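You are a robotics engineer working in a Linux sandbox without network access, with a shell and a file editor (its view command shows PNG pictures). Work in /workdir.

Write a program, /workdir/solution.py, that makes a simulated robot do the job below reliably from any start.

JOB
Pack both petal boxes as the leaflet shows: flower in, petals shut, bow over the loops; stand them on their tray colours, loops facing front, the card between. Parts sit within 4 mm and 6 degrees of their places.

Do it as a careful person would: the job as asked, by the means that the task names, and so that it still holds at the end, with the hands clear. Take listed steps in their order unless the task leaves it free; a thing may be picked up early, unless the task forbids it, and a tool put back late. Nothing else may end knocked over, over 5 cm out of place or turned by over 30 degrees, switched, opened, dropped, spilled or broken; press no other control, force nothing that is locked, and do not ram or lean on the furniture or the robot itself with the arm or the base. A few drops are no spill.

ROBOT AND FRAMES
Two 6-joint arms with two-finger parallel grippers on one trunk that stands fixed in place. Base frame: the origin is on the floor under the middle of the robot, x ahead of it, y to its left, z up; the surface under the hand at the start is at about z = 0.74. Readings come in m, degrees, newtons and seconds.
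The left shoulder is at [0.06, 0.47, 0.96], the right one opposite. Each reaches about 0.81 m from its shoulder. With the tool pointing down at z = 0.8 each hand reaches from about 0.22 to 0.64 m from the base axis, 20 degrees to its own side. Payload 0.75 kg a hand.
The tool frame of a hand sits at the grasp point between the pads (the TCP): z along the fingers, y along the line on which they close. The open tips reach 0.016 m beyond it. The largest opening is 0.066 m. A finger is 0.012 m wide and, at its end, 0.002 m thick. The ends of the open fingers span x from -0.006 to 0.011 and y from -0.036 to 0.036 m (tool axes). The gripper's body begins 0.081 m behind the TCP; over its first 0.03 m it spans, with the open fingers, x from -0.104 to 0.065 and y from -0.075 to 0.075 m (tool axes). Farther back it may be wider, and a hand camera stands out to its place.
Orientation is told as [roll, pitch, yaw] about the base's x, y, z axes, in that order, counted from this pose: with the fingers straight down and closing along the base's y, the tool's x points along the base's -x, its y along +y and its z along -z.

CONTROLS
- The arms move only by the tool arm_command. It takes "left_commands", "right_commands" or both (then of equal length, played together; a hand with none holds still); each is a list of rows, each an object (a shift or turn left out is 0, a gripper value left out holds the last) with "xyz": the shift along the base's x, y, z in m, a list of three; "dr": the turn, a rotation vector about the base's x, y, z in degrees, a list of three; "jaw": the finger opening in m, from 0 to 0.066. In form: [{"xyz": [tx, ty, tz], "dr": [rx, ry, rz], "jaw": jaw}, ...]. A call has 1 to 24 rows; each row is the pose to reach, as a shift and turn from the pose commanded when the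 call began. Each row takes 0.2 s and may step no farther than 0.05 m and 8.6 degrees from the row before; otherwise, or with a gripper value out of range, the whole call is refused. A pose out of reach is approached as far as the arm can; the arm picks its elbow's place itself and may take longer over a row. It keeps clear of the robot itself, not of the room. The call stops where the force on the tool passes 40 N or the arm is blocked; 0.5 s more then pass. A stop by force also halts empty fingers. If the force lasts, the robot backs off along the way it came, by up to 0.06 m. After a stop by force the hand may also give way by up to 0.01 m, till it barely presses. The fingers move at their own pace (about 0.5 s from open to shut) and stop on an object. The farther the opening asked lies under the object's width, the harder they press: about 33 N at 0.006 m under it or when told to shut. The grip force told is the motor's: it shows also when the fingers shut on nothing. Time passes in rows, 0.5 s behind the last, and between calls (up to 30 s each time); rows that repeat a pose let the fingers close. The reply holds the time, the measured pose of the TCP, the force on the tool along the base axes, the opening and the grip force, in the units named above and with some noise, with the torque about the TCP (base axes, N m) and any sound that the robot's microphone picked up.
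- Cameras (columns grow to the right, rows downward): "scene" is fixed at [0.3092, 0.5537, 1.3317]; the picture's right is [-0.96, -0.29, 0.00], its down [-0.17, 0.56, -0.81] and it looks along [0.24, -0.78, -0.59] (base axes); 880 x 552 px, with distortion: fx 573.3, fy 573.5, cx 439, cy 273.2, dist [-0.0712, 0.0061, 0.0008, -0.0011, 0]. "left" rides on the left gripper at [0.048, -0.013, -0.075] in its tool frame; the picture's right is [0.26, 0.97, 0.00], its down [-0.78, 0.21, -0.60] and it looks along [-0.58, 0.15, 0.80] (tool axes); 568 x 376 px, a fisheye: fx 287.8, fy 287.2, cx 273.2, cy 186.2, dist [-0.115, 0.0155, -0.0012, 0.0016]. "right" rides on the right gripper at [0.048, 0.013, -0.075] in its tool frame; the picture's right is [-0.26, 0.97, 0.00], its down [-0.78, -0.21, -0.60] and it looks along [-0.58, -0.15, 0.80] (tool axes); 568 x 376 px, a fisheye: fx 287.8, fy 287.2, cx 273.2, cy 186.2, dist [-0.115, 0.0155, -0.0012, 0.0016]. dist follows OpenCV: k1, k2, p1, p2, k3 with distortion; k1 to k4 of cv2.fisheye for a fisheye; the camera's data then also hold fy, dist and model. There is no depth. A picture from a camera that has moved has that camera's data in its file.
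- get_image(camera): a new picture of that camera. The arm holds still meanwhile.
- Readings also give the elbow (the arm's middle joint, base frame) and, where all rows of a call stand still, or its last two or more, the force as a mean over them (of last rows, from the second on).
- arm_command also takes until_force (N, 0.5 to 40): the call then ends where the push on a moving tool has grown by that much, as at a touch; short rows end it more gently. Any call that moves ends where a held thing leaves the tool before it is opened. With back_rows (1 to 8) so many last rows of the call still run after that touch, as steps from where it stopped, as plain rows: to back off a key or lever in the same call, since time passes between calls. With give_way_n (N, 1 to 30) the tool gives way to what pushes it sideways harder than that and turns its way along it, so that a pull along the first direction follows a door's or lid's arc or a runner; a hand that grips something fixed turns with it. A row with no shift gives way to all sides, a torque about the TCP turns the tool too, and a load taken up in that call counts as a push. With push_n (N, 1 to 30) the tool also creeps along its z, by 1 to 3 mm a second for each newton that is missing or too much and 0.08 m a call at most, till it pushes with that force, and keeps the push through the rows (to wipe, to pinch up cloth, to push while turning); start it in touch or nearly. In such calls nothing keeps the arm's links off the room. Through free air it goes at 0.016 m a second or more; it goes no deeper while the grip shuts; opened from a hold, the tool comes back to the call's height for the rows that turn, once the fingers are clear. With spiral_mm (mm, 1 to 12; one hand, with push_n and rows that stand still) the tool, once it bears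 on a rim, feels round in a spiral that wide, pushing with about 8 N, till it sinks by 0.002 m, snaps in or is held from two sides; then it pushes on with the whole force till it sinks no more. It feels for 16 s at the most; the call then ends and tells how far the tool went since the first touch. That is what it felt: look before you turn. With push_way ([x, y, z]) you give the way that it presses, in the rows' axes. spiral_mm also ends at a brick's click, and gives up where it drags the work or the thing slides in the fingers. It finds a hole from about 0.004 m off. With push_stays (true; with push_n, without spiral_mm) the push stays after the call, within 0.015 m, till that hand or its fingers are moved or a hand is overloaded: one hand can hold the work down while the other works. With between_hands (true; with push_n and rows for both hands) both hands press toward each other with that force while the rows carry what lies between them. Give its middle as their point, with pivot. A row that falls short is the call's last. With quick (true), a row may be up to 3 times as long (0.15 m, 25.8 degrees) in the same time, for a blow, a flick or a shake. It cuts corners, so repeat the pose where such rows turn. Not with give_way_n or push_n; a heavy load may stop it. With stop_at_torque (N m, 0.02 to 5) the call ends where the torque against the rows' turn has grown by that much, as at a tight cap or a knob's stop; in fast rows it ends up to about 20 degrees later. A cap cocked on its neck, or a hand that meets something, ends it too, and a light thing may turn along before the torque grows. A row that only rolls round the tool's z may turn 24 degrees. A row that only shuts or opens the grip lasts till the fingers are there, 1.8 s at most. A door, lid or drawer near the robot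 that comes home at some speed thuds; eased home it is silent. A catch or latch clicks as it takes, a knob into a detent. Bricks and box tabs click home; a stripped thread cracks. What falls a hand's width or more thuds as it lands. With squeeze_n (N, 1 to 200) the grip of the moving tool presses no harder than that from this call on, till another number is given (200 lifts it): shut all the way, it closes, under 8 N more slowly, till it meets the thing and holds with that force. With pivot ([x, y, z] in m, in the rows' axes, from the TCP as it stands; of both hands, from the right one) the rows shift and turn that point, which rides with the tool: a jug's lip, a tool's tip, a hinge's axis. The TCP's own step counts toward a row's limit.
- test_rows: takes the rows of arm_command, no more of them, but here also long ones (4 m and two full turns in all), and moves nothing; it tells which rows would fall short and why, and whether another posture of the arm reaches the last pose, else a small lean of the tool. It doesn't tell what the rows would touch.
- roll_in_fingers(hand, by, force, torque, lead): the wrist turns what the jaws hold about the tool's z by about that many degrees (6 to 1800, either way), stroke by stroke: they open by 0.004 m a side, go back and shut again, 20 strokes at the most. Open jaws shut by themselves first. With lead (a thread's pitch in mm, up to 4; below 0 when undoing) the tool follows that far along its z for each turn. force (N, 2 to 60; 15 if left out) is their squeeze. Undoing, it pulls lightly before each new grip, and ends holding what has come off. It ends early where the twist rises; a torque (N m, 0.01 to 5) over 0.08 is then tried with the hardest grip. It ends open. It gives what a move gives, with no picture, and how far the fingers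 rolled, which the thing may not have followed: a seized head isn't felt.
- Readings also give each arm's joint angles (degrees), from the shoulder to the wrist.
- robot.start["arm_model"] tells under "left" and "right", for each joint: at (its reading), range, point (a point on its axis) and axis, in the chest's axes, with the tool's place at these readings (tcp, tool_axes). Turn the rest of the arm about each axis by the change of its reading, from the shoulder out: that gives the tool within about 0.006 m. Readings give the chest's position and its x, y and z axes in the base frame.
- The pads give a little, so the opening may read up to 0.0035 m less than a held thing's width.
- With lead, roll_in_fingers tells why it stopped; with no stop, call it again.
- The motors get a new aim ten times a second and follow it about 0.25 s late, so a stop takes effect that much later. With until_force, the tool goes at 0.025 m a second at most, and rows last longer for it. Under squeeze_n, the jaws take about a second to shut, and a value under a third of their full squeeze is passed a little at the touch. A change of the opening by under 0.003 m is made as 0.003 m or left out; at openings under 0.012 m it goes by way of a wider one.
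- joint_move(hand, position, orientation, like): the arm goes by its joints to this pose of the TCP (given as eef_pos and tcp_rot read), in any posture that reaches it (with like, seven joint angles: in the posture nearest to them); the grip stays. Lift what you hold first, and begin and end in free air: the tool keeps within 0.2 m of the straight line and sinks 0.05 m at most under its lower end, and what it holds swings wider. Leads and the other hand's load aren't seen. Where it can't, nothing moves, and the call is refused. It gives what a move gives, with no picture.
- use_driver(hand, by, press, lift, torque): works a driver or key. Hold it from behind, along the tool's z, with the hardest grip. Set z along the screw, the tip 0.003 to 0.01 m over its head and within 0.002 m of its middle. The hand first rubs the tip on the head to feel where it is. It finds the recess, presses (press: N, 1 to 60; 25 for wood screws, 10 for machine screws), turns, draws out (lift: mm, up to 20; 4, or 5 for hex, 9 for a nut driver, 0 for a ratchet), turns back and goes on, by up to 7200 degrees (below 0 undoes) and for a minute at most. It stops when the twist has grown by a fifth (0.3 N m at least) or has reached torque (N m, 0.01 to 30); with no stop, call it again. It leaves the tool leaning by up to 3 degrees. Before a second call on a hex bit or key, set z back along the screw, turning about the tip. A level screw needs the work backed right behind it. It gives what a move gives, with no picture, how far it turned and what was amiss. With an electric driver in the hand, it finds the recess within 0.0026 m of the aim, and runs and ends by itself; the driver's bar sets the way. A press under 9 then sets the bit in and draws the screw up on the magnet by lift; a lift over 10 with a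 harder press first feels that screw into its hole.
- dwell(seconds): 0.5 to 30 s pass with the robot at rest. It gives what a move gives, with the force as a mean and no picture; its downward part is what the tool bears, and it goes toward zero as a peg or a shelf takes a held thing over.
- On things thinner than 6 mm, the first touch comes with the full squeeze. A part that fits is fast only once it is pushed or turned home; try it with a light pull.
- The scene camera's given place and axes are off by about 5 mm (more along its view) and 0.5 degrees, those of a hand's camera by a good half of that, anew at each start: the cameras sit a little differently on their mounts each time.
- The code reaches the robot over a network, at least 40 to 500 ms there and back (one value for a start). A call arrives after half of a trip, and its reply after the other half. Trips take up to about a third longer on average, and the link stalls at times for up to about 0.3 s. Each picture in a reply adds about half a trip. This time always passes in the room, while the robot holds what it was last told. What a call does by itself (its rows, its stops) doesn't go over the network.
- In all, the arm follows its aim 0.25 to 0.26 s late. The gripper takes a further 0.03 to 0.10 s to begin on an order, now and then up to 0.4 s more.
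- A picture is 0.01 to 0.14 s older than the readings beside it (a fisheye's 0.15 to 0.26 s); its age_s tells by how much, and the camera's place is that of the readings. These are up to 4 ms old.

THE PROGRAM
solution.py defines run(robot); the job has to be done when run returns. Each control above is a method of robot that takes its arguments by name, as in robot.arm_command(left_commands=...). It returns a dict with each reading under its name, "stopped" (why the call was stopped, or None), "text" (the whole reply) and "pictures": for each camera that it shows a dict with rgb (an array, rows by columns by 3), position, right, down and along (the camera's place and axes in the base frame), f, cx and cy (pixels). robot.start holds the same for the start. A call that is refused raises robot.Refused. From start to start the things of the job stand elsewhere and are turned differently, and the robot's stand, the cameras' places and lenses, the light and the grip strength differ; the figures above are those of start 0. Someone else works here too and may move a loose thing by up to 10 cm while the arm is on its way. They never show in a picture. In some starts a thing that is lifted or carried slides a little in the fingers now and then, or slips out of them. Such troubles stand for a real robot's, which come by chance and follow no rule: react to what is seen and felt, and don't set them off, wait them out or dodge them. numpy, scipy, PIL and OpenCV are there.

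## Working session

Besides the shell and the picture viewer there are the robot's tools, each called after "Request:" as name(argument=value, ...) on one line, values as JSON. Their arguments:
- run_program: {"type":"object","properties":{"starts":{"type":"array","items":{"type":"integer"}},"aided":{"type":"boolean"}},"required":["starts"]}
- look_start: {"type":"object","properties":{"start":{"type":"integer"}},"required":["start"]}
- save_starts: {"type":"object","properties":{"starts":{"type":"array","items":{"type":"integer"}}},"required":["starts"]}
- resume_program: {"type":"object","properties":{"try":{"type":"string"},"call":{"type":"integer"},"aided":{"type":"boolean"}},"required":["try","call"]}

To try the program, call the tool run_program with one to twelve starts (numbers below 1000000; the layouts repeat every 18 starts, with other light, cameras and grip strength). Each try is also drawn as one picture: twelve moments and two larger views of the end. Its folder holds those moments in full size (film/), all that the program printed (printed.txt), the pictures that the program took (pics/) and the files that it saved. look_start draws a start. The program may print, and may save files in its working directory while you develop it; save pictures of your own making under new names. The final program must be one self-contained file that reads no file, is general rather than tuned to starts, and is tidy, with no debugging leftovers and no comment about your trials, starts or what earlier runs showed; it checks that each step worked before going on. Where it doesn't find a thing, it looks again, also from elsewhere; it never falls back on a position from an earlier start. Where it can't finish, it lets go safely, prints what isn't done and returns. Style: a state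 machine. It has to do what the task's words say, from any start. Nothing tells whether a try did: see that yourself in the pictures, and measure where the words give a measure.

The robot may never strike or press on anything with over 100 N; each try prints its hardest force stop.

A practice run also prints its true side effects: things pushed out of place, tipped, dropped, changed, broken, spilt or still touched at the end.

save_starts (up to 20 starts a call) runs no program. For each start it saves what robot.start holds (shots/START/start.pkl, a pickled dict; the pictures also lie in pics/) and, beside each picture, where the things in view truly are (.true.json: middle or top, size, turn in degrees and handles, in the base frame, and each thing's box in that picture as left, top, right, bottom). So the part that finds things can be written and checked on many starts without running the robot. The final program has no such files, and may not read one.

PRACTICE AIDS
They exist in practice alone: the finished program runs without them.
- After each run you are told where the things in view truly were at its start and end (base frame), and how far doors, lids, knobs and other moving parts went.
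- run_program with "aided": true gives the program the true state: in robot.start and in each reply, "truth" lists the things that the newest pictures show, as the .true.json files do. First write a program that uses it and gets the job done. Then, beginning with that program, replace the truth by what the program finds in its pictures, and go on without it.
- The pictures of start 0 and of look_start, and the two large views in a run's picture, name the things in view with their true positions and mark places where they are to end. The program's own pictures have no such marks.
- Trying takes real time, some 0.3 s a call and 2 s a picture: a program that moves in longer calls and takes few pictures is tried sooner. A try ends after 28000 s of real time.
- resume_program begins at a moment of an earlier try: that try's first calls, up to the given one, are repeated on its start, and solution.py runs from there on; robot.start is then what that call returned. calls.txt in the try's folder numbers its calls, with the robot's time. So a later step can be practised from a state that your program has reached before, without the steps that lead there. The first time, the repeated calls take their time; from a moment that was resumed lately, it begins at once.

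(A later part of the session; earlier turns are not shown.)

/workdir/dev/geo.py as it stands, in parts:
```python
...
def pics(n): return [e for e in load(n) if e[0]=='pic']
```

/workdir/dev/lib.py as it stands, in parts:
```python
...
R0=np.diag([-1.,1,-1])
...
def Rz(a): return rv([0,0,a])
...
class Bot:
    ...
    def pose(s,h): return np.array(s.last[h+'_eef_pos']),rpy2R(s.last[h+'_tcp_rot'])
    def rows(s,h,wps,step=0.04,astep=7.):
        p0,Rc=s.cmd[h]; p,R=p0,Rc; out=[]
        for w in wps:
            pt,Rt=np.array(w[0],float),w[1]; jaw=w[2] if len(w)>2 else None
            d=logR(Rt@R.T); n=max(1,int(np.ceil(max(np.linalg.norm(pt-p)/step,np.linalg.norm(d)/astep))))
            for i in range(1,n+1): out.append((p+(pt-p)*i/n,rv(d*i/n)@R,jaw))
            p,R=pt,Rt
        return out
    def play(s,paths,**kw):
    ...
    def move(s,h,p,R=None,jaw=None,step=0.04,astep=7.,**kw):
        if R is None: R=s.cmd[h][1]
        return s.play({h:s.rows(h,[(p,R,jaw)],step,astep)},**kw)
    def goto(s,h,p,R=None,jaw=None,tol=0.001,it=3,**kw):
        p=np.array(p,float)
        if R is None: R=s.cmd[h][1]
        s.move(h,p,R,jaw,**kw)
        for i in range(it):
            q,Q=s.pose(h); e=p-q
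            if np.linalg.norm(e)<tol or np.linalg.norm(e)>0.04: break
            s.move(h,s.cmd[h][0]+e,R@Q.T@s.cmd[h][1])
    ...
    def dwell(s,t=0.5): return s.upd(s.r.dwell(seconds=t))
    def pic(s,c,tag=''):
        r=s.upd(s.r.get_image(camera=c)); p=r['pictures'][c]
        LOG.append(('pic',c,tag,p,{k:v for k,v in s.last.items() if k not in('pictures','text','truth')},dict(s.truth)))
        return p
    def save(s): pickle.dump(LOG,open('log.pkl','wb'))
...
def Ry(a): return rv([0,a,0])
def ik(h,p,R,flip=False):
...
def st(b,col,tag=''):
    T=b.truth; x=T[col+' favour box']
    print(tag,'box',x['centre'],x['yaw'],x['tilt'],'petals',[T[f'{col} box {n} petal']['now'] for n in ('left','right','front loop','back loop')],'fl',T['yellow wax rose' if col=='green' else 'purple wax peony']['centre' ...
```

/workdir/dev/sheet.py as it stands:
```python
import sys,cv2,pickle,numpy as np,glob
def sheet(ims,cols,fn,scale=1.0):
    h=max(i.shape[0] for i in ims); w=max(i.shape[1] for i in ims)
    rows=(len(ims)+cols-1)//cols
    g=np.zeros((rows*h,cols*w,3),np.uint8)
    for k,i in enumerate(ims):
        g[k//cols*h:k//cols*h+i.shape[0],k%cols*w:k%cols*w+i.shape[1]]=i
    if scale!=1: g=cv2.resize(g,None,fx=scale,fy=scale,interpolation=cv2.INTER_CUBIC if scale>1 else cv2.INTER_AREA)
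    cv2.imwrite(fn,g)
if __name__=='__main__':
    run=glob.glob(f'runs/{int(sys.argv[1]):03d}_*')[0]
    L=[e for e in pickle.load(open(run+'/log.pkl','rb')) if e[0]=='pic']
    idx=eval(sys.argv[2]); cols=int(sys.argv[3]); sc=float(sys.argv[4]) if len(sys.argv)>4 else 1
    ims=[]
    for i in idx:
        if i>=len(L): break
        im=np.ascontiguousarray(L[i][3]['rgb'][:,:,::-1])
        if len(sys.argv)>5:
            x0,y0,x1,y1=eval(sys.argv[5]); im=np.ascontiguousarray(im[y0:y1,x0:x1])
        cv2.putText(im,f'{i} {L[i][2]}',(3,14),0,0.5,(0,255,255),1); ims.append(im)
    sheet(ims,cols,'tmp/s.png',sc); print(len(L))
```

```bash
cd /workdir; cat >> dev/lib.py <<'EOF'
def toolR(az,tilt,roll=0):
    """fingers point toward azimuth az, tilt deg from straight down; roll 0: fisheye on the lower side"""
    return Rz(az)@Ry(-tilt)@Rz(roll)@R0
def both(b,tl,tr,step=0.04,**kw):
    paths={'left':b.rows('left',[tl],step),'right':b.rows('right',[tr],step)}
    return b.play(paths,**kw)
def goto2(b,tl,tr,it=2,step=0.04):
    both(b,tl,tr,step)
    for i in range(it):
        t=[]
        for h,w in (('left',tl),('right',tr)):
            q,Q=b.pose(h); t.append((b.cmd[h][0]+w[0]-q,w[1]@Q.T@b.cmd[h][1]))
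        both(b,*t)
def tip(b,h):
    p,R=b.pose(h); return p+0.016*R[:,2]
EOF
cat > dev/e3.py <<'EOF'
def run(robot):
    b=Bot(robot); T=b.truth; h='left'
    off=np.array([0.0015,0.002,0.0035])
    b.pic(h)
    g=np.array(T['green favour box']['centre']); yaw=T['green favour box']['yaw']
    u=Rz(yaw)@[0,1,0]; Z=np.array([0,0,1.])
    RL=toolR(yaw-90,45); RR=toolR(yaw+90,45)
    print(ik('left',g+u*0.09+0.03*Z,RL),ik('right',g-u*0.09+0.03*Z,RR))
    def tl(r,z): return (g+off+u*r+z*Z-0.016*RL[:,2],RL,0.0)
    def tr(r,z): return (g+off*[0,0,1]-u*r+z*Z-0.016*RR[:,2],RR,0.0)
    b.move(h,tl(0.085,0.1)[0],RL,0.0); b.goto(h,tl(0.08,0.04)[0]); b.goto(h,tl(0.075,0.014)[0]); b.pic(h,'start'); b.pic('scene')
    for r,z in [(0.068,0.014),(0.066,0.02),(0.063,0.026),(0.059,0.032),(0.054,0.037),(0.048,0.041)]:
        b.move(h,b.cmd[h][0]+tl(r,z)[0]-b.pose(h)[0],step=0.003); q=tip(b,h)-g-off
        st(b,'green','r %.4f z %.4f'%(q@u,q[2]))
    b.pic(h,'swept'); b.pic('scene')
    b.move(h,b.cmd[h][0]+u*0.04,step=0.01); st(b,'green','back')
    g=np.array(T['green favour box']['centre']); g[2]=0.74
    b.move('right',tr(0.09,0.12)[0],RR,0.0)
    goto2(b,tl(0.085,0.022),tr(0.085,0.022)); b.pic(h,'two'); b.pic('right','two')
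    for r,z in [(0.07,0.022),(0.06,0.024),(0.05,0.027),(0.04,0.03),(0.033,0.03),(0.028,0.03),(0.025,0.03),(0.022,0.03),(0.019,0.03),(0.016,0.03)]:
        both(b,(b.cmd[h][0]+tl(r,z)[0]-b.pose(h)[0],RL),(b.cmd['right'][0]+tr(r,z)[0]-b.pose('right')[0],RR),0.003)
        q=tip(b,h)-g-off; q2=tip(b,'right')-g
        st(b,'green','r %.4f %.4f'%(q@u,q2@u))
    b.pic(h,'pushed'); b.pic('scene')
    both(b,tl(0.06,0.035),tr(0.06,0.035),0.005); st(b,'green','back')
    b.dwell(10); st(b,'green','wait')
    b.pic(h,'after')
    b.save()
EOF
cat dev/lib.py dev/e3.py > solution.py
```

```text
(no output)
```

Request:
resume_program(try="004_start0", call=24, aided=true)

```text
start 0: the program ran to its end; ended at 88 s after 42 calls; force stops 0; side effects: favour rose is still touched; picture: runs/005_start0/film.png
truly, at the start (base frame, m): wooden favour tray middle [0.557, -0.152, 0.749], turned -61.0 degrees; green favour box middle [0.342, 0.002, 0.74], turned -27.0 degrees; yellow wax rose middle [0.522, 0.126, 0.755], turned 118.0 degrees; ribbon bow middle [0.312, 0.101, 0.746], turned 142.0 degrees; pink favour box middle [0.367, -0.254, 0.74], turned -5.0 degrees; purple wax peony middle [0.341, -0.43, 0.75], turned 173.0 degrees; ribbon bow middle [0.454, -0.451, 0.746], turned 91.0 degrees; greeting card middle [0.631, -0.399, 0.773], turned -58.0 degrees; green box left petal middle [0.365, 0.047, 0.752], turned to 72.0 degrees (shut 0.0, open 70.0); green box front loop petal middle [0.292, 0.028, 0.757], turned to 72.0 degrees (shut 0.0, open 70.0); green box back loop petal middle [0.393, -0.024, 0.757], turned to 72.0 degrees (shut 0.0, open 70.0); green box right petal middle [0.319, -0.043, 0.752], turned to 72.0 degrees (shut 0.0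, open 70.0); pink box right petal middle [0.363, -0.304, 0.752], turned to 72.0 degrees (shut 0.0, open 70.0); pink box back loop petal middle [0.424, -0.259, 0.757], turned to 72.0 degrees (shut 0.0, open 70.0); pink box front loop petal middle [0.311, -0.249, 0.757], turned to 72.0 degrees (shut 0.0, open 70.0); pink box left petal middle [0.372, -0.204, 0.752], turned to 72.0 degrees (shut 0.0, open 70.0)
truly, at the end (base frame, m): wooden favour tray middle [0.557, -0.152, 0.749], turned -61.0 degrees; green favour box middle [0.308, -0.034, 0.74], turned -51.0 degrees; yellow wax rose middle [0.365, 0.071, 0.773], turned 24.0 degrees; ribbon bow middle [0.312, 0.101, 0.746], turned 142.0 degrees; pink favour box middle [0.367, -0.254, 0.74], turned -5.0 degrees; purple wax peony middle [0.341, -0.43, 0.75], turned 173.0 degrees; ribbon bow middle [0.454, -0.451, 0.746], turned 91.0 degrees; greeting card middle [0.631, -0.399, 0.773], turned -58.0 degrees; green box back loop petal middle [0.343, -0.077, 0.759], turned to 68.1 degrees (shut 0.0, open 70.0); green box right petal middle [0.269, -0.066, 0.75], turned to 76.2 degrees (shut 0.0, open 70.0); green box left petal middle [0.348, -0.001, 0.748], turned to 81.6 degrees (shut 0.0, open 70.0); green box front loop petal middle [0.273, 0.01, 0.759], turned to 68.7 degrees (shut 0.0, open 70.0); pink box left petal middle [0.372, -0.204, 0.752], turned to 72.0 degrees (shut 0.0, open 70.0); pink box front loop petal middle [0.311, -0.249, 0.757], turned to 72.0 degrees (shut 0.0, open 70.0); pink box back loop petal middle [0.424, -0.259, 0.757], turned to 72.0 degrees (shut 0.0, open 70.0); pink box right petal middle [0.363, -0.304, 0.752], turned to 72.0 degrees (shut 0.0, open 70.0)
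truly, parts that move: green box left petal turns from 0 (shut) to 70 (open) degrees: 72 at the start, 72 to 84 on the way, 81.6 at the end; green box front loop petal turns from 0 (shut) to 70 (open) degrees: 72 at the start, 68.7 to 72 on the way, 68.7 at the end; green box back loop petal turns from 0 (shut) to 70 (open) degrees: 72 at the start, 68.1 to 72 on the way, 68.1 at the end; green box right petal turns from 0 (shut) to 70 (open) degrees: 72 at the start, 72 to 76.2 on the way, 76.2 at the end; pink box right petal turns from 0 (shut) to 70 (open) degrees: 72 at the start, 72 to 72 on the way, 72 at the end; pink box back loop petal turns from 0 (shut) to 70 (open) degrees: 72 at the start, 72 to 72 on the way, 72 at the end; pink box front loop petal turns from 0 (shut) to 70 (open) degrees: 72 at the start, 72 to 72 on the way, 72 at the end; pink box left petal turns from 0 (shut) to 70 (open) degrees: 72 at the start, 72 to 72 on the way, 72 at the end
[  34.17139894   46.48003493   88.38466667   57.9697585    55.84842743
 -121.81357308] [  55.60110201   30.36977962  127.07200298  166.39706162   22.77838582
 -172.66923772]
r 0.0661 z 0.0138 box [0.341, 0.01, 0.746] -37.0 10 petals [84.0, 74.1, 69.1, 68.4] fl [0.371, 0.065, 0.762] t 42.2
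r 0.0662 z 0.0152 box [0.341, 0.01, 0.745] -37.0 8 petals [84.0, 74.1, 69.1, 68.4] fl [0.371, 0.065, 0.764] t 43.6
r 0.0649 z 0.0246 box [0.342, 0.012, 0.74] -39.0 0 petals [84.0, 74.1, 69.0, 68.4] fl [0.372, 0.063, 0.773] t 45.1
r 0.0587 z 0.0320 box [0.342, 0.012, 0.74] -39.0 0 petals [84.0, 74.1, 69.0, 68.4] fl [0.37, 0.057, 0.781] t 46.7
r 0.0544 z 0.0366 box [0.342, 0.012, 0.74] -39.0 0 petals [84.0, 74.1, 69.0, 68.4] fl [0.367, 0.053, 0.785] t 48.1
r 0.0477 z 0.0416 box [0.342, 0.012, 0.74] -39.0 0 petals [84.0, 74.1, 69.0, 68.4] fl [0.364, 0.047, 0.79] t 49.4
back box [0.342, 0.012, 0.74] -39.0 0 petals [84.0, 74.1, 69.0, 68.4] fl [0.385, 0.079, 0.795] t 51.7
r 0.0726 -0.0688 box [0.341, 0.01, 0.742] -43.0 2 petals [81.7, 76.0, 69.0, 68.3] fl [0.374, 0.082, 0.775] t 61.5
r 0.0594 -0.0595 box [0.332, -0.002, 0.741] -43.0 0 petals [80.2, 76.1, 69.0, 68.3] fl [0.366, 0.072, 0.773] t 63.3
r 0.0506 -0.0500 box [0.328, -0.009, 0.741] -44.0 1 petals [79.5, 76.1, 68.9, 68.3] fl [0.362, 0.064, 0.775] t 64.8
r 0.0398 -0.0401 box [0.323, -0.017, 0.741] -47.0 2 petals [78.4, 76.1, 68.9, 68.2] fl [0.359, 0.053, 0.778] t 66.4
r 0.0336 -0.0328 box [0.319, -0.022, 0.741] -47.0 1 petals [77.2, 76.1, 68.9, 68.2] fl [0.355, 0.048, 0.778] t 67.8
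r 0.0273 -0.0284 box [0.314, -0.027, 0.74] -49.0 0 petals [76.6, 76.1, 68.9, 68.2] fl [0.351, 0.043, 0.778] t 69.0
r 0.0254 -0.0255 box [0.313, -0.028, 0.74] -49.0 0 petals [76.6, 76.1, 68.8, 68.2] fl [0.35, 0.042, 0.778] t 70.2
r 0.0215 -0.0213 box [0.312, -0.029, 0.74] -50.0 0 petals [76.6, 76.2, 68.8, 68.1] fl [0.35, 0.037, 0.78] t 71.3
r 0.0193 -0.0185 box [0.31, -0.031, 0.74] -49.0 0 petals [78.9, 76.2, 68.8, 68.1] fl [0.348, 0.036, 0.779] t 72.5
r 0.0164 -0.0171 box [0.308, -0.033, 0.74] -51.0 0 petals [81.6, 76.2, 68.8, 68.1] fl [0.347, 0.033, 0.777] t 73.6
back box [0.308, -0.034, 0.74] -51.0 0 petals [81.6, 76.2, 68.7, 68.1] fl [0.365, 0.07, 0.771] t 77.2
wait box [0.308, -0.034, 0.74] -51.0 0 petals [81.6, 76.2, 68.7, 68.1] fl [0.365, 0.071, 0.773] t 88.0
```

```bash
cd /workdir; cat runs/004_start0/calls.txt | tr '\n' ';' | cut -c1-900
```

```text
1 1.9 s arm_command;2 3.0 s arm_command;3 4.0 s arm_command;4 5.0 s arm_command;5 5.9 s arm_command;6 7.1 s arm_command;7 8.1 s arm_command;8 9.1 s arm_command;9 10.1 s arm_command;10 10.4 s get_image;11 13.8 s arm_command;12 14.1 s get_image;13 15.6 s arm_command;14 17.6 s arm_command;15 18.8 s arm_command;16 19.7 s arm_command;17 20.7 s arm_command;18 21.7 s arm_command;19 22.6 s arm_command;20 23.7 s arm_command;21 24.6 s arm_command;22 25.6 s arm_command;23 25.9 s get_image;24 27.5 s arm_command;25 28.9 s arm_command;26 29.1 s get_image;27 33.4 s arm_command;28 34.8 s arm_command;29 35.9 s arm_command;30 36.9 s arm_command;31 38.0 s arm_command;32 39.0 s arm_command;33 39.9 s arm_command;34 40.9 s arm_command;35 41.8 s arm_command;36 43.0 s arm_command;37 44.4 s arm_command;38 45.7 s arm_command;39 46.9 s arm_command;40 48.1 s arm_command;41 49.2 s arm_command;42 50.2 s arm_command;4
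```

Request:
resume_program(try="004_start0", call=26, aided=true)

```text
start 0: the program ran to its end; ended at 95 s after 40 calls; force stops 1, the hardest at 40 N; side effects: favour green right is still touched; picture: runs/006_start0/film.png
truly, at the start (base frame, m): wooden favour tray middle [0.557, -0.152, 0.749], turned -61.0 degrees; green favour box middle [0.342, 0.002, 0.74], turned -27.0 degrees; yellow wax rose middle [0.522, 0.126, 0.755], turned 118.0 degrees; ribbon bow middle [0.312, 0.101, 0.746], turned 142.0 degrees; pink favour box middle [0.367, -0.254, 0.74], turned -5.0 degrees; purple wax peony middle [0.341, -0.43, 0.75], turned 173.0 degrees; ribbon bow middle [0.454, -0.451, 0.746], turned 91.0 degrees; greeting card middle [0.631, -0.399, 0.773], turned -58.0 degrees; green box left petal middle [0.365, 0.047, 0.752], turned to 72.0 degrees (shut 0.0, open 70.0); green box front loop petal middle [0.292, 0.028, 0.757], turned to 72.0 degrees (shut 0.0, open 70.0); green box back loop petal middle [0.393, -0.024, 0.757], turned to 72.0 degrees (shut 0.0, open 70.0); green box right petal middle [0.319, -0.043, 0.752], turned to 72.0 degrees (shut 0.0, open 70.0); pink box right petal middle [0.363, -0.304, 0.752], turned to 72.0 degrees (shut 0.0, open 70.0); pink box back loop petal middle [0.424, -0.259, 0.757], turned to 72.0 degrees (shut 0.0, open 70.0); pink box front loop petal middle [0.311, -0.249, 0.757], turned to 72.0 degrees (shut 0.0, open 70.0); pink box left petal middle [0.372, -0.204, 0.752], turned to 72.0 degrees (shut 0.0, open 70.0)
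truly, at the end (base frame, m): wooden favour tray middle [0.557, -0.152, 0.749], turned -61.0 degrees; green favour box middle [0.337, -0.01, 0.74], turned -29.0 degrees; yellow wax rose middle [0.33, -0.013, 0.756], turned 126.0 degrees; ribbon bow middle [0.312, 0.101, 0.746], turned 142.0 degrees; pink favour box middle [0.367, -0.254, 0.74], turned -5.0 degrees; purple wax peony middle [0.341, -0.43, 0.75], turned 173.0 degrees; ribbon bow middle [0.454, -0.451, 0.746], turned 91.0 degrees; greeting card middle [0.631, -0.399, 0.773], turned -58.0 degrees; green box left petal middle [0.359, 0.029, 0.758], turned to 53.4 degrees (shut 0.0, open 70.0); green box right petal middle [0.317, -0.045, 0.763], turned to 36.6 degrees (shut 0.0, open 70.0); green box back loop petal middle [0.386, -0.038, 0.758], turned to 69.8 degrees (shut 0.0, open 70.0); green box front loop petal middle [0.288, 0.017, 0.758], turned to 70.0 degrees (shut 0.0, open 70.0); pink box left petal middle [0.372, -0.204, 0.752], turned to 72.0 degrees (shut 0.0, open 70.0); pink box front loop petal middle [0.311, -0.249, 0.757], turned to 72.0 degrees (shut 0.0, open 70.0); pink box back loop petal middle [0.424, -0.259, 0.757], turned to 72.0 degrees (shut 0.0, open 70.0); pink box right petal middle [0.363, -0.304, 0.752], turned to 72.0 degrees (shut 0.0, open 70.0)
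truly, parts that move: green box left petal turns from 0 (shut) to 70 (open) degrees: 72 at the start, -0 to 83.5 on the way, 53.4 at the end; green box front loop petal turns from 0 (shut) to 70 (open) degrees: 72 at the start, 70 to 72 on the way, 70 at the end; green box back loop petal turns from 0 (shut) to 70 (open) degrees: 72 at the start, 69.8 to 72 on the way, 69.8 at the end; green box right petal turns from 0 (shut) to 70 (open) degrees: 72 at the start, -0.1 to 76.1 on the way, 36.6 at the end; pink box right petal turns from 0 (shut) to 70 (open) degrees: 72 at the start, 72 to 72 on the way, 72 at the end; pink box back loop petal turns from 0 (shut) to 70 (open) degrees: 72 at the start, 72 to 72 on the way, 72 at the end; pink box front loop petal turns from 0 (shut) to 70 (open) degrees: 72 at the start, 72 to 72 on the way, 72 at the end; pink box left petal turns from 0 (shut) to 70 (open) degrees: 72 at the start, 72 to 72 on the way, 72 at the end
l [0.341, -0.003, 0.756] t 43.7
r 0.0642 z 0.0188 box [0.341, -0.008, 0.74] -32.0 0 petals [76.7, 74.6, 71.4, 71.0] fl [0.341, -0.003, 0.756] t 45.3
r 0.0586 z 0.0315 box [0.341, -0.008, 0.74] -32.0 0 petals [60.5, 74.6, 71.3, 71.0] fl [0.341, -0.003, 0.756] t 47.1
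r 0.0545 z 0.0338 box [0.341, -0.008, 0.74] -32.0 0 petals [54.5, 74.6, 71.3, 71.0] fl [0.341, -0.003, 0.756] t 48.5
r 0.0491 z 0.0400 box [0.341, -0.008, 0.74] -32.0 0 petals [45.1, 74.6, 71.3, 70.9] fl [0.341, -0.003, 0.756] t 50.1
back box [0.341, -0.008, 0.74] -32.0 0 petals [75.7, 74.7, 71.2, 70.9] fl [0.341, -0.003, 0.756] t 52.5
r 0.0773 -0.0735 box [0.346, -0.001, 0.74] -33.0 0 petals [72.4, 71.5, 71.1, 70.6] fl [0.346, 0.004, 0.755] t 62.0
r 0.0546 -0.0594 box [0.353, 0.013, 0.74] -34.0 0 petals [-0.0, 74.6, 70.8, 70.5] fl [0.353, 0.018, 0.756] t 64.1
r 0.0587 -0.0505 box [0.36, 0.015, 0.742] -39.0 4 petals [-0.0, 64.5, 70.8, 70.5] fl [0.36, 0.018, 0.758] t 65.7
r 0.0619 -0.0334 box [0.364, 0.015, 0.742] -43.0 3 petals [-0.0, 45.7, 70.8, 70.5] fl [0.364, 0.019, 0.757] t 67.9
r 0.0320 -0.0312 box [0.347, -0.009, 0.74] -35.0 0 petals [-0.0, -0.0, 70.6, 70.3] fl [0.338, -0.01, 0.755] t 70.9
r 0.0321 -0.0312 box [0.347, -0.009, 0.74] -36.0 0 petals [-0.0, -0.0, 70.5, 70.3] fl [0.338, -0.01, 0.755] t 72.2
r 0.0338 -0.0295 box [0.348, -0.008, 0.74] -36.0 0 petals [-0.0, -0.1, 70.5, 70.3] fl [0.339, -0.009, 0.755] t 73.6
  extra {'stops so far': '1, the hardest at 40 N', 'stopped in row 4 (right hand)': 'the force on the tool passed its limit at 40 N (the readings are from after the stop); the commanded pose is now the measured one'}
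  stopped: stopped in row 4 (right hand): the force on the tool passed its limit at 40 N (the readings are from after the stop); the commanded pose is now the measured one
r 0.0383 -0.0261 box [0.351, -0.005, 0.74] -38.0 0 petals [-0.0, -0.0, 70.4, 70.2] fl [0.344, -0.006, 0.756] t 74.9
  extra {'stops so far': '1, the hardest at 40 N'}
r 0.0386 -0.0256 box [0.352, -0.005, 0.74] -39.0 1 petals [-0.0, -0.0, 70.4, 70.2] fl [0.344, -0.006, 0.756] t 77.3
  extra {'stops so far': '1, the hardest at 40 N'}
r 0.0446 -0.0187 box [0.357, -0.002, 0.74] -47.0 0 petals [-0.0, -0.0, 70.3, 70.1] fl [0.35, -0.001, 0.755] t 79.8
  extra {'stops so far': '1, the hardest at 40 N'}
back box [0.337, -0.01, 0.74] -29.0 0 petals [47.1, 36.2, 70.2, 70.0] fl [0.33, -0.013, 0.756] t 83.9
wait box [0.337, -0.01, 0.74] -29.0 0 petals [53.3, 36.6, 70.0, 69.8] fl [0.33, -0.013, 0.756] t 94.7
```

```bash
cd /workdir; head -4 runs/006_start0/printed.txt | cut -c1-200; python3 - <<'EOF'
import sys; sys.path.insert(0,'dev')
from geo import *
from sheet import sheet
L=pics(6); ims=[]
for i,e in enumerate(L):
    im=e[3]['rgb'][:,:,::-1]
    if e[1]=='scene': im=cv2.resize(im[200:482,340:766],(568,376))
    im=np.ascontiguousarray(im); cv2.putText(im,f'{i} {e[1]} {e[2]}',(3,14),0,0.5,(0,255,255),1); ims.append(im)
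sheet(ims[1:10],3,'tmp/s.png',0.85)
EOF
```

```text
[  34.17139894   46.48003493   88.38466667   57.9697585    55.84842743
 -121.81357308] [  55.60110201   30.36977962  127.07200298  166.39706162   22.77838582
 -172.66923772]
r 0.0697 z 0.0120 box [0.341, -0.007, 0.74] -32.0 0 petals [83.5, 74.6, 71.4, 71.1] fl [0.341, -0.002, 0.756] t 42.1
```

View /workdir/tmp/s.png

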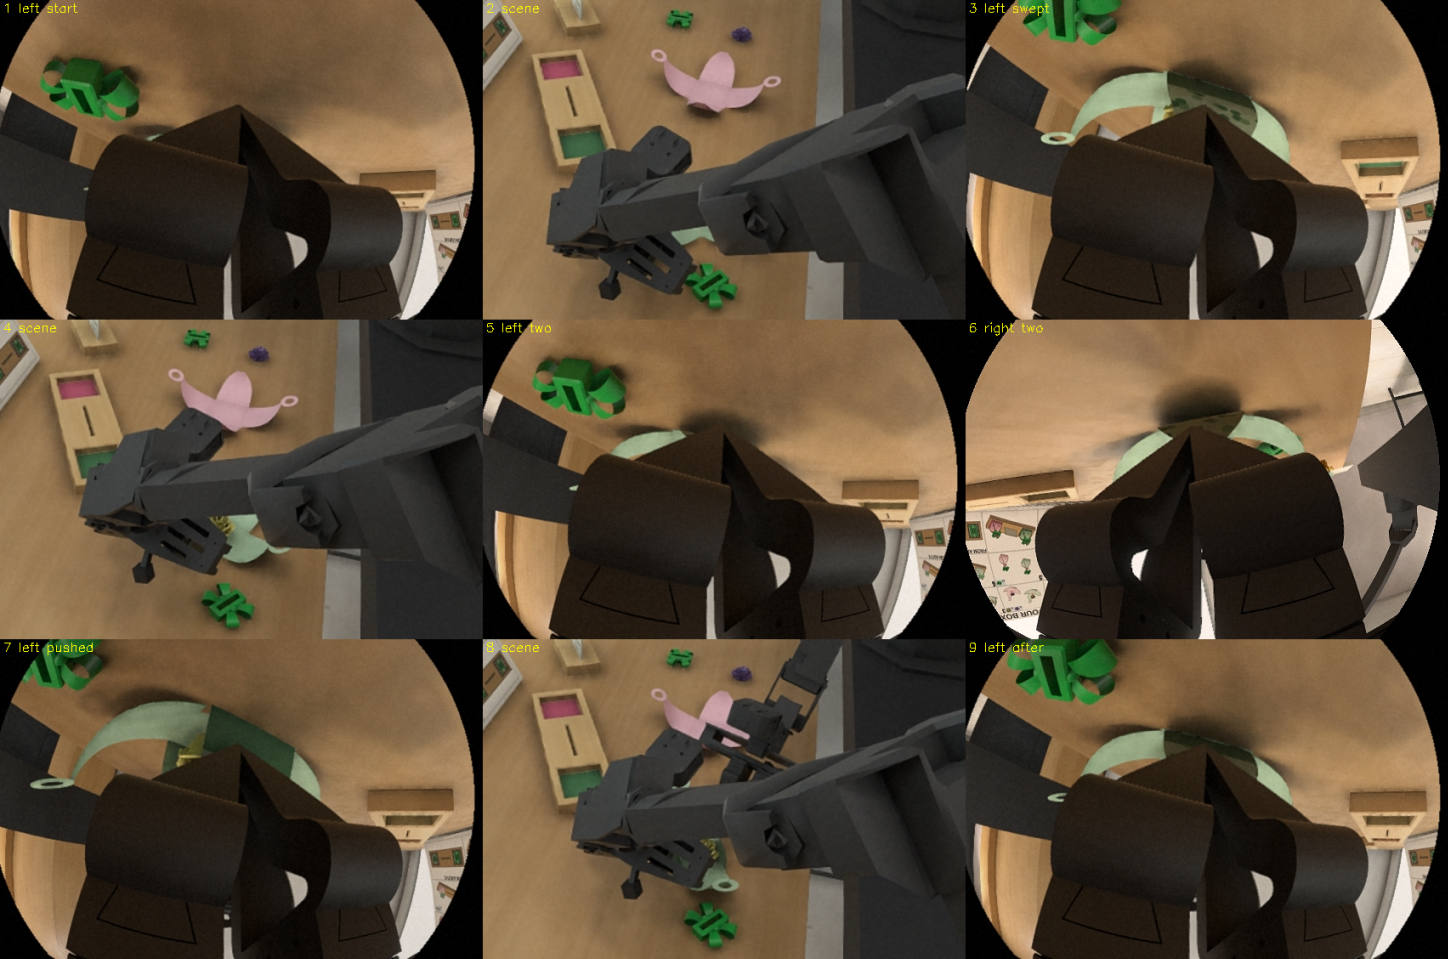

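```bash
cd /workdir
cat > dev/e4.py <<'EOF'
def run(robot):
    b=Bot(robot); T=b.truth; h='left'
    off=np.array([0.0015,0.002,0.0035])
    b.pic(h)
    Z=np.array([0,0,1.])
    g=np.array(T['green favour box']['centre']); yaw=T['green favour box']['yaw']; u=Rz(yaw)@[0,1,0]
    RL=toolR(yaw-90,45)
    def tl(r,z): return g+off+u*r+z*Z-0.016*RL[:,2]
    def arc(th,U=0.002,H=0.039):
        a=np.radians(th); return 0.028-U*np.cos(a)+H*np.sin(a)+0.004,U*np.sin(a)+H*np.cos(a)
    def to(r,z,step=0.003): b.move(h,b.cmd[h][0]+tl(r,z)-b.pose(h)[0],step=step)
    b.move(h,tl(0.095,0.1),RL,0.0); b.goto(h,tl(0.095,0.04))
    for rep in range(2):
        g=np.array(T['green favour box']['centre']); g[2]=0.74
        b.goto(h,tl(0.09,0.013)); to(0.075,0.013)
        for th in [65,55,45,35,25,15,8,0,-5,-10,-15]:
            to(*arc(th)); q=tip(b,h)-g-off
            st(b,'green','r %.4f z %.4f'%(q@u,q[2]))
        if rep: b.dwell(20)
        to(0.1,0.04,0.01); st(b,'green','back')
        for t in (1,5,20): b.dwell(t); st(b,'green','wait')
    b.save()
EOF
cat dev/lib.py dev/e4.py > solution.py
```

```text
(no output)
```

Request:
resume_program(try="004_start0", call=26, aided=true)

```text
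start 0: the program ran to its end; ended at 160 s after 45 calls; force stops 0; side effects: none; picture: runs/007_start0/film.png
truly, at the start (base frame, m): wooden favour tray middle [0.557, -0.152, 0.749], turned -61.0 degrees; green favour box middle [0.342, 0.002, 0.74], turned -27.0 degrees; yellow wax rose middle [0.522, 0.126, 0.755], turned 118.0 degrees; ribbon bow middle [0.312, 0.101, 0.746], turned 142.0 degrees; pink favour box middle [0.367, -0.254, 0.74], turned -5.0 degrees; purple wax peony middle [0.341, -0.43, 0.75], turned 173.0 degrees; ribbon bow middle [0.454, -0.451, 0.746], turned 91.0 degrees; greeting card middle [0.631, -0.399, 0.773], turned -58.0 degrees; green box left petal middle [0.365, 0.047, 0.752], turned to 72.0 degrees (shut 0.0, open 70.0); green box front loop petal middle [0.292, 0.028, 0.757], turned to 72.0 degrees (shut 0.0, open 70.0); green box back loop petal middle [0.393, -0.024, 0.757], turned to 72.0 degrees (shut 0.0, open 70.0); green box right petal middle [0.319, -0.043, 0.752], turned to 72.0 degrees (shut 0.0, open 70.0); pink box right petal middle [0.363, -0.304, 0.752], turned to 72.0 degrees (shut 0.0, open 70.0); pink box back loop petal middle [0.424, -0.259, 0.757], turned to 72.0 degrees (shut 0.0, open 70.0); pink box front loop petal middle [0.311, -0.249, 0.757], turned to 72.0 degrees (shut 0.0, open 70.0); pink box left petal middle [0.372, -0.204, 0.752], turned to 72.0 degrees (shut 0.0, open 70.0)
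truly, at the end (base frame, m): wooden favour tray middle [0.557, -0.152, 0.749], turned -61.0 degrees; green favour box middle [0.339, -0.012, 0.74], turned -26.0 degrees; yellow wax rose middle [0.338, -0.008, 0.756], turned 119.0 degrees; ribbon bow middle [0.312, 0.101, 0.746], turned 142.0 degrees; pink favour box middle [0.367, -0.254, 0.74], turned -5.0 degrees; purple wax peony middle [0.341, -0.43, 0.75], turned 173.0 degrees; ribbon bow middle [0.454, -0.451, 0.746], turned 91.0 degrees; greeting card middle [0.631, -0.399, 0.773], turned -58.0 degrees; green box left petal middle [0.359, 0.029, 0.759], turned to 52.2 degrees (shut 0.0, open 70.0); green box front loop petal middle [0.289, 0.013, 0.758], turned to 70.0 degrees (shut 0.0, open 70.0); green box back loop petal middle [0.39, -0.037, 0.758], turned to 70.0 degrees (shut 0.0, open 70.0); green box right petal middle [0.317, -0.057, 0.751], turned to 73.1 degrees (shut 0.0, open 70.0); pink box right petal middle [0.363, -0.304, 0.752], turned to 72.0 degrees (shut 0.0, open 70.0); pink box back loop petal middle [0.424, -0.259, 0.757], turned to 72.0 degrees (shut 0.0, open 70.0); pink box front loop petal middle [0.311, -0.249, 0.757], turned to 72.0 degrees (shut 0.0, open 70.0); pink box left petal middle [0.372, -0.204, 0.752], turned to 72.0 degrees (shut 0.0, open 70.0)
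truly, parts that move: green box left petal turns from 0 (shut) to 70 (open) degrees: 72 at the start, -0 to 72.4 on the way, 52.2 at the end; green box front loop petal turns from 0 (shut) to 70 (open) degrees: 72 at the start, 70 to 72 on the way, 70 at the end; green box back loop petal turns from 0 (shut) to 70 (open) degrees: 72 at the start, 70 to 72 on the way, 70 at the end; green box right petal turns from 0 (shut) to 70 (open) degrees: 72 at the start, 72 to 73.1 on the way, 73.1 at the end; pink box right petal turns from 0 (shut) to 70 (open) degrees: 72 at the start, 72 to 72 on the way, 72 at the end; pink box back loop petal turns from 0 (shut) to 70 (open) degrees: 72 at the start, 72 to 72 on the way, 72 at the end; pink box front loop petal turns from 0 (shut) to 70 (open) degrees: 72 at the start, 72 to 72 on the way, 72 at the end; pink box left petal turns from 0 (shut) to 70 (open) degrees: 72 at the start, 72 to 72 on the way, 72 at the end
343, 0.001, 0.756] t 52.9
r 0.0256 z 0.0444 box [0.344, -0.002, 0.74] -27.0 0 petals [5.8, 72.6, 71.0, 71.0] fl [0.343, 0.001, 0.756] t 54.2
r 0.0235 z 0.0414 box [0.344, -0.002, 0.74] -27.0 0 petals [1.5, 72.6, 70.9, 70.9] fl [0.343, 0.001, 0.756] t 55.6
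r 0.0216 z 0.0376 box [0.342, -0.005, 0.74] -26.0 0 petals [-0.0, 72.6, 70.9, 70.9] fl [0.341, -0.002, 0.756] t 57.0
back box [0.342, -0.005, 0.74] -26.0 0 petals [55.1, 72.6, 70.8, 70.8] fl [0.341, -0.002, 0.756] t 59.4
wait box [0.342, -0.005, 0.74] -26.0 0 petals [57.8, 72.7, 70.8, 70.8] fl [0.341, -0.002, 0.756] t 61.1
wait box [0.342, -0.005, 0.74] -26.0 0 petals [57.8, 72.7, 70.8, 70.8] fl [0.341, -0.002, 0.756] t 66.9
wait box [0.342, -0.005, 0.74] -26.0 0 petals [57.8, 72.7, 70.8, 70.8] fl [0.341, -0.002, 0.756] t 87.7
r 0.0689 z 0.0142 box [0.342, -0.005, 0.74] -26.0 0 petals [57.8, 72.7, 70.8, 70.8] fl [0.341, -0.002, 0.756] t 94.9
r 0.0643 z 0.0158 box [0.342, -0.005, 0.74] -26.0 0 petals [57.8, 72.7, 70.8, 70.8] fl [0.341, -0.002, 0.756] t 96.5
r 0.0592 z 0.0240 box [0.342, -0.005, 0.74] -26.0 0 petals [55.5, 72.7, 70.8, 70.8] fl [0.341, -0.002, 0.756] t 98.3
r 0.0544 z 0.0315 box [0.342, -0.005, 0.74] -26.0 0 petals [45.8, 72.7, 70.8, 70.8] fl [0.341, -0.002, 0.756] t 99.8
r 0.0466 z 0.0358 box [0.342, -0.005, 0.74] -26.0 0 petals [32.5, 72.7, 70.8, 70.7] fl [0.341, -0.002, 0.756] t 101.2
r 0.0405 z 0.0381 box [0.342, -0.005, 0.74] -26.0 0 petals [23.1, 72.7, 70.7, 70.7] fl [0.341, -0.002, 0.756] t 102.4
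r 0.0368 z 0.0398 box [0.342, -0.005, 0.74] -26.0 0 petals [17.4, 72.7, 70.7, 70.7] fl [0.341, -0.002, 0.756] t 103.5
r 0.0320 z 0.0409 box [0.342, -0.005, 0.74] -26.0 0 petals [10.3, 72.8, 70.7, 70.7] fl [0.341, -0.002, 0.756] t 104.9
r 0.0270 z 0.0422 box [0.342, -0.005, 0.74] -26.0 0 petals [3.9, 72.8, 70.6, 70.6] fl [0.341, -0.002, 0.756] t 106.1
r 0.0235 z 0.0412 box [0.342, -0.006, 0.74] -26.0 0 petals [-0.0, 72.8, 70.6, 70.6] fl [0.341, -0.003, 0.756] t 107.2
r 0.0207 z 0.0377 box [0.34, -0.01, 0.74] -27.0 0 petals [-0.0, 72.8, 70.6, 70.6] fl [0.339, -0.007, 0.756] t 108.4
back box [0.339, -0.012, 0.74] -26.0 0 petals [50.7, 73.1, 70.0, 70.0] fl [0.338, -0.008, 0.756] t 131.7
wait box [0.339, -0.012, 0.74] -26.0 0 petals [52.2, 73.1, 70.0, 70.0] fl [0.338, -0.008, 0.756] t 133.4
wait box [0.339, -0.012, 0.74] -26.0 0 petals [52.2, 73.1, 70.0, 70.0] fl [0.338, -0.008, 0.756] t 139.2
wait box [0.339, -0.012, 0.74] -26.0 0 petals [52.2, 73.1, 70.0, 70.0] fl [0.338, -0.008, 0.756] t 159.9
```

```bash
cd /workdir; head -12 runs/007_start0/printed.txt
```

```text
r 0.0678 z 0.0169 box [0.345, -0.001, 0.74] -27.0 0 petals [72.3, 72.4, 71.2, 71.2] fl [0.343, 0.002, 0.756] t 42.9
r 0.0641 z 0.0166 box [0.344, -0.002, 0.74] -27.0 0 petals [68.5, 72.4, 71.2, 71.2] fl [0.343, 0.001, 0.756] t 44.3
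r 0.0582 z 0.0231 box [0.344, -0.002, 0.74] -27.0 0 petals [57.5, 72.5, 71.2, 71.2] fl [0.343, 0.001, 0.756] t 46.0
r 0.0537 z 0.0301 box [0.344, -0.002, 0.74] -27.0 0 petals [48.9, 72.5, 71.1, 71.1] fl [0.343, 0.001, 0.756] t 47.6
r 0.0483 z 0.0346 box [0.344, -0.002, 0.74] -27.0 0 petals [38.4, 72.5, 71.1, 71.1] fl [0.343, 0.001, 0.756] t 49.0
r 0.0403 z 0.0397 box [0.344, -0.002, 0.74] -27.0 0 petals [25.5, 72.5, 71.1, 71.1] fl [0.343, 0.001, 0.756] t 50.3
r 0.0366 z 0.0408 box [0.344, -0.002, 0.74] -27.0 0 petals [20.1, 72.5, 71.0, 71.0] fl [0.343, 0.001, 0.756] t 51.5
r 0.0301 z 0.0437 box [0.344, -0.002, 0.74] -27.0 0 petals [11.6, 72.6, 71.0, 71.0] fl [0.343, 0.001, 0.756] t 52.9
r 0.0256 z 0.0444 box [0.344, -0.002, 0.74] -27.0 0 petals [5.8, 72.6, 71.0, 71.0] fl [0.343, 0.001, 0.756] t 54.2
r 0.0235 z 0.0414 box [0.344, -0.002, 0.74] -27.0 0 petals [1.5, 72.6, 70.9, 70.9] fl [0.343, 0.001, 0.756] t 55.6
r 0.0216 z 0.0376 box [0.342, -0.005, 0.74] -26.0 0 petals [-0.0, 72.6, 70.9, 70.9] fl [0.341, -0.002, 0.756] t 57.0
back box [0.342, -0.005, 0.74] -26.0 0 petals [55.1, 72.6, 70.8, 70.8] fl [0.341, -0.002, 0.756] t 59.4
```

```bash
cd /workdir; cat > dev/e5.py <<'EOF'
def run(robot):
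    b=Bot(robot); T=b.truth; h='left'
    off=np.array([0.0015,0.002,0.0035])
    b.pic(h)
    Z=np.array([0,0,1.])
    def ang(n): return T[f'green box {n} petal']['now']
    for name,d,az,H,U,holds in (('left',[0,1,0],-90,0.039,0.002,[0,0,0,30,90,240]),('front loop',[-1,0,0],-40,0.044,0.006,[0,0,30,90])):
        yaw=T['green favour box']['yaw']; u=Rz(yaw)@d
        RL=toolR(yaw+az,45); g=np.array(T['green favour box']['centre']); g[2]=0.74
        def tl(r,z): return g+off+u*r+z*Z-0.016*RL[:,2]
        def arc(th):
            a=np.radians(th); return 0.028-U*np.cos(a)+H*np.sin(a)+0.004,U*np.sin(a)+H*np.cos(a)
        def to(r,z,step=0.004): b.move(h,b.cmd[h][0]+tl(r,z)-b.pose(h)[0],step=step)
        b.move(h,b.cmd[h][0]+Z*0.08); b.move(h,tl(0.125,0.1),RL,0.0); b.goto(h,tl(0.125,0.04)); b.goto(h,tl(0.12,0.016))
        for hold in holds:
            g=np.array(T['green favour box']['centre']); g[2]=0.74
            to(0.1,0.016,0.02); to(0.08,0.016,0.01); seq=[]
            for th in [60,45,30,15,5,-3,-8,-13,-18]:
                to(*arc(th)); seq.append(ang(name))
                if ang(name)<0.5: break
            for i in range(hold//30): b.dwell(30)
            seq.append(ang(name))
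            to(0.11,0.03,0.01); b.dwell(2); st(b,'green',f'{name} {hold} {seq}')
    b.save()
EOF
cat dev/lib.py dev/e5.py > solution.py
```

```text
(no output)
```

Request:
resume_program(try="004_start0", call=26, aided=true)

```text
start 0: the program ran to its end; ended at 729 s after 152 calls; force stops 0; side effects: none; picture: runs/008_start0/film.png
truly, at the start (base frame, m): wooden favour tray middle [0.557, -0.152, 0.749], turned -61.0 degrees; green favour box middle [0.342, 0.002, 0.74], turned -27.0 degrees; yellow wax rose middle [0.522, 0.126, 0.755], turned 118.0 degrees; ribbon bow middle [0.312, 0.101, 0.746], turned 142.0 degrees; pink favour box middle [0.367, -0.254, 0.74], turned -5.0 degrees; purple wax peony middle [0.341, -0.43, 0.75], turned 173.0 degrees; ribbon bow middle [0.454, -0.451, 0.746], turned 91.0 degrees; greeting card middle [0.631, -0.399, 0.773], turned -58.0 degrees; green box left petal middle [0.365, 0.047, 0.752], turned to 72.0 degrees (shut 0.0, open 70.0); green box front loop petal middle [0.292, 0.028, 0.757], turned to 72.0 degrees (shut 0.0, open 70.0); green box back loop petal middle [0.393, -0.024, 0.757], turned to 72.0 degrees (shut 0.0, open 70.0); green box right petal middle [0.319, -0.043, 0.752], turned to 72.0 degrees (shut 0.0, open 70.0); pink box right petal middle [0.363, -0.304, 0.752], turned to 72.0 degrees (shut 0.0, open 70.0); pink box back loop petal middle [0.424, -0.259, 0.757], turned to 72.0 degrees (shut 0.0, open 70.0); pink box front loop petal middle [0.311, -0.249, 0.757], turned to 72.0 degrees (shut 0.0, open 70.0); pink box left petal middle [0.372, -0.204, 0.752], turned to 72.0 degrees (shut 0.0, open 70.0)
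truly, at the end (base frame, m): wooden favour tray middle [0.557, -0.152, 0.749], turned -61.0 degrees; green favour box middle [0.345, -0.034, 0.74], turned -12.0 degrees; yellow wax rose middle [0.343, -0.031, 0.756], turned 134.0 degrees; ribbon bow middle [0.312, 0.101, 0.746], turned 142.0 degrees; pink favour box middle [0.367, -0.254, 0.74], turned -5.0 degrees; purple wax peony middle [0.341, -0.43, 0.75], turned 173.0 degrees; ribbon bow middle [0.454, -0.451, 0.746], turned 91.0 degrees; greeting card middle [0.631, -0.399, 0.773], turned -58.0 degrees; green box front loop petal middle [0.295, -0.024, 0.766], turned to 53.5 degrees (shut 0.0, open 70.0); green box left petal middle [0.354, 0.012, 0.757], turned to 59.0 degrees (shut 0.0, open 70.0); green box right petal middle [0.334, -0.085, 0.748], turned to 81.1 degrees (shut 0.0, open 70.0); green box back loop petal middle [0.397, -0.045, 0.762], turned to 61.1 degrees (shut 0.0, open 70.0); pink box left petal middle [0.372, -0.204, 0.752], turned to 72.0 degrees (shut 0.0, open 70.0); pink box right petal middle [0.363, -0.304, 0.752], turned to 72.0 degrees (shut 0.0, open 70.0); pink box front loop petal middle [0.311, -0.249, 0.757], turned to 72.0 degrees (shut 0.0, open 70.0); pink box back loop petal middle [0.424, -0.259, 0.757], turned to 72.0 degrees (shut 0.0, open 70.0)
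truly, parts that move: green box left petal turns from 0 (shut) to 70 (open) degrees: 72 at the start, -0 to 72.4 on the way, 59 at the end; green box front loop petal turns from 0 (shut) to 70 (open) degrees: 72 at the start, -0 to 72 on the way, 53.5 at the end; green box back loop petal turns from 0 (shut) to 70 (open) degrees: 72 at the start, 61.1 to 72 on the way, 61.1 at the end; green box right petal turns from 0 (shut) to 70 (open) degrees: 72 at the start, 72 to 81.1 on the way, 81.1 at the end; pink box right petal turns from 0 (shut) to 70 (open) degrees: 72 at the start, 72 to 72 on the way, 72 at the end; pink box back loop petal turns from 0 (shut) to 70 (open) degrees: 72 at the start, 72 to 72 on the way, 72 at the end; pink box front loop petal turns from 0 (shut) to 70 (open) degrees: 72 at the start, 72 to 72 on the way, 72 at the end; pink box left petal turns from 0 (shut) to 70 (open) degrees: 72 at the start, 72 to 72 on the way, 72 at the end
pproached as far as the arm can': "row 7 (row 7: the arm would meet the robot's body; short by 0.01 m and 0.0 degrees)"}
front loop 0 [63.3, 63.3, 63.3, 31.2, 16.2, 9.3, 2.6, -0.0, -0.0] box [0.335, -0.026, 0.74] -25.0 0 petals [53.9, 78.7, 61.0, 63.2] fl [0.333, -0.023, 0.756] t 554.8
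  extra {'left hand out of reach, approached as far as the arm can': "row 1 (row 1: the arm would meet the robot's body; short by 0.019 m and 0.0 degrees)"}
  extra {'left hand out of reach, approached as far as the arm can': "row 1 (row 1: the arm would meet the robot's body; short by 0.006 m and 0.0 degrees)"}
  extra {'left hand out of reach, approached as far as the arm can': "row 2 (row 2: the arm would meet the robot's body; short by 0.006 m and 0.0 degrees)"}
  extra {'left hand out of reach, approached as far as the arm can': "row 6 (row 6: the arm would meet the robot's body; short by 0.004 m and 0.0 degrees)"}
front loop 0 [61.0, 53.9, 41.4, 18.9, 9.7, 2.8, -0.0, -0.0] box [0.334, -0.03, 0.74] -17.0 0 petals [56.0, 79.0, 58.6, 62.8] fl [0.332, -0.026, 0.756] t 571.2
  extra {'left hand out of reach, approached as far as the arm can': "row 1 (row 1: the arm would meet the robot's body; short by 0.018 m and 0.0 degrees)"}
  extra {'left hand out of reach, approached as far as the arm can': "row 1 (row 1: the arm would meet the robot's body; short by 0.007 m and 0.0 degrees)"}
  extra {'left hand out of reach, approached as far as the arm can': "row 2 (row 2: the arm would meet the robot's body; short by 0.005 m and 0.0 degrees)"}
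  extra {'left hand out of reach, approached as far as the arm can': "row 7 (row 7: the arm would meet the robot's body; short by 0.008 m and 0.0 degrees)"}
front loop 30 [58.6, 53.7, 40.2, 22.2, 10.6, 4.3, 0.8, -0.0, -0.0] box [0.341, -0.033, 0.74] -12.0 0 petals [57.6, 79.6, 53.5, 62.2] fl [0.339, -0.03, 0.756] t 619.8
  extra {'left hand out of reach, approached as far as the arm can': "row 1 (row 1: the arm would meet the robot's body; short by 0.015 m and 0.0 degrees)"}
  extra {'left hand out of reach, approached as far as the arm can': "row 1 (row 1: the arm would meet the robot's body; short by 0.009 m and 0.0 degrees)"}
  extra {'left hand out of reach, approached as far as the arm can': "row 8 (row 8: the arm would meet the robot's body; short by 0.007 m and 0.0 degrees)"}
front loop 90 [53.5, 53.5, 38.0, 22.7, 13.3, 5.4, 0.3, -0.0] box [0.345, -0.034, 0.74] -12.0 0 petals [59.0, 81.1, 53.5, 61.1] fl [0.343, -0.031, 0.756] t 728.5
```

```bash
cd /workdir; head -3 runs/008_start0/printed.txt
```

```text
left 0 [71.1, 59.8, 40.1, 24.0, 13.9, 7.7, 5.6, -0.0, -0.0] box [0.342, -0.004, 0.74] -26.0 0 petals [59.8, 72.6, 70.8, 70.9] fl [0.341, -0.001, 0.756] t 61.6
left 0 [59.8, 59.0, 43.2, 24.2, 13.4, 6.9, 3.0, -0.0, -0.0] box [0.341, -0.006, 0.74] -26.0 0 petals [56.4, 72.8, 70.6, 70.6] fl [0.34, -0.003, 0.756] t 80.7
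left 0 [56.4, 56.4, 42.2, 21.6, 14.1, 8.6, 2.3, -0.0, -0.0] box [0.34, -0.008, 0.74] -27.0 0 petals [54.9, 72.9, 70.3, 70.4] fl [0.339, -0.005, 0.756] t 99.7
```

```bash
cd /workdir; grep -v extra runs/008_start0/printed.txt | sed -n 4,6p; ls -l --time-style=full-iso runs/00[3-8]*/{solution.py,film.png} | awk '{print $7,$9}' | cut -c1-8,19-
```

```text
left 30 [54.9, 54.9, 38.5, 25.4, 13.5, 6.2, 2.3, -0.0, -0.0] box [0.338, -0.013, 0.74] -26.0 0 petals [52.2, 73.5, 69.4, 69.5] fl [0.337, -0.009, 0.756] t 149.3
left 90 [52.2, 52.2, 40.6, 23.0, 10.6, 4.8, 2.6, -0.0, 0.0] box [0.336, -0.017, 0.74] -27.0 0 petals [52.2, 74.9, 67.3, 67.4] fl [0.335, -0.013, 0.756] t 260.7
left 240 [52.2, 52.2, 38.5, 23.1, 14.5, 5.5, 3.0, -0.0, 1.7] box [0.33, -0.025, 0.74] -26.0 0 petals [52.2, 78.6, 63.3, 63.3] fl [0.329, -0.021, 0.756] t 526.2
00:00:00 runs/003_start0/film.png
23:34:10 runs/003_start0/solution.py
00:00:00 runs/004_start0/film.png
23:41:33 runs/004_start0/solution.py
00:00:00 runs/005_start0/film.png
23:44:21 runs/005_start0/solution.py
00:00:00 runs/006_start0/film.png
23:47:29 runs/006_start0/solution.py
00:00:00 runs/007_start0/film.png
00:04:26 runs/007_start0/solution.py
00:00:00 runs/008_start0/film.png
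00:08:37 runs/008_start0/solution.py
```

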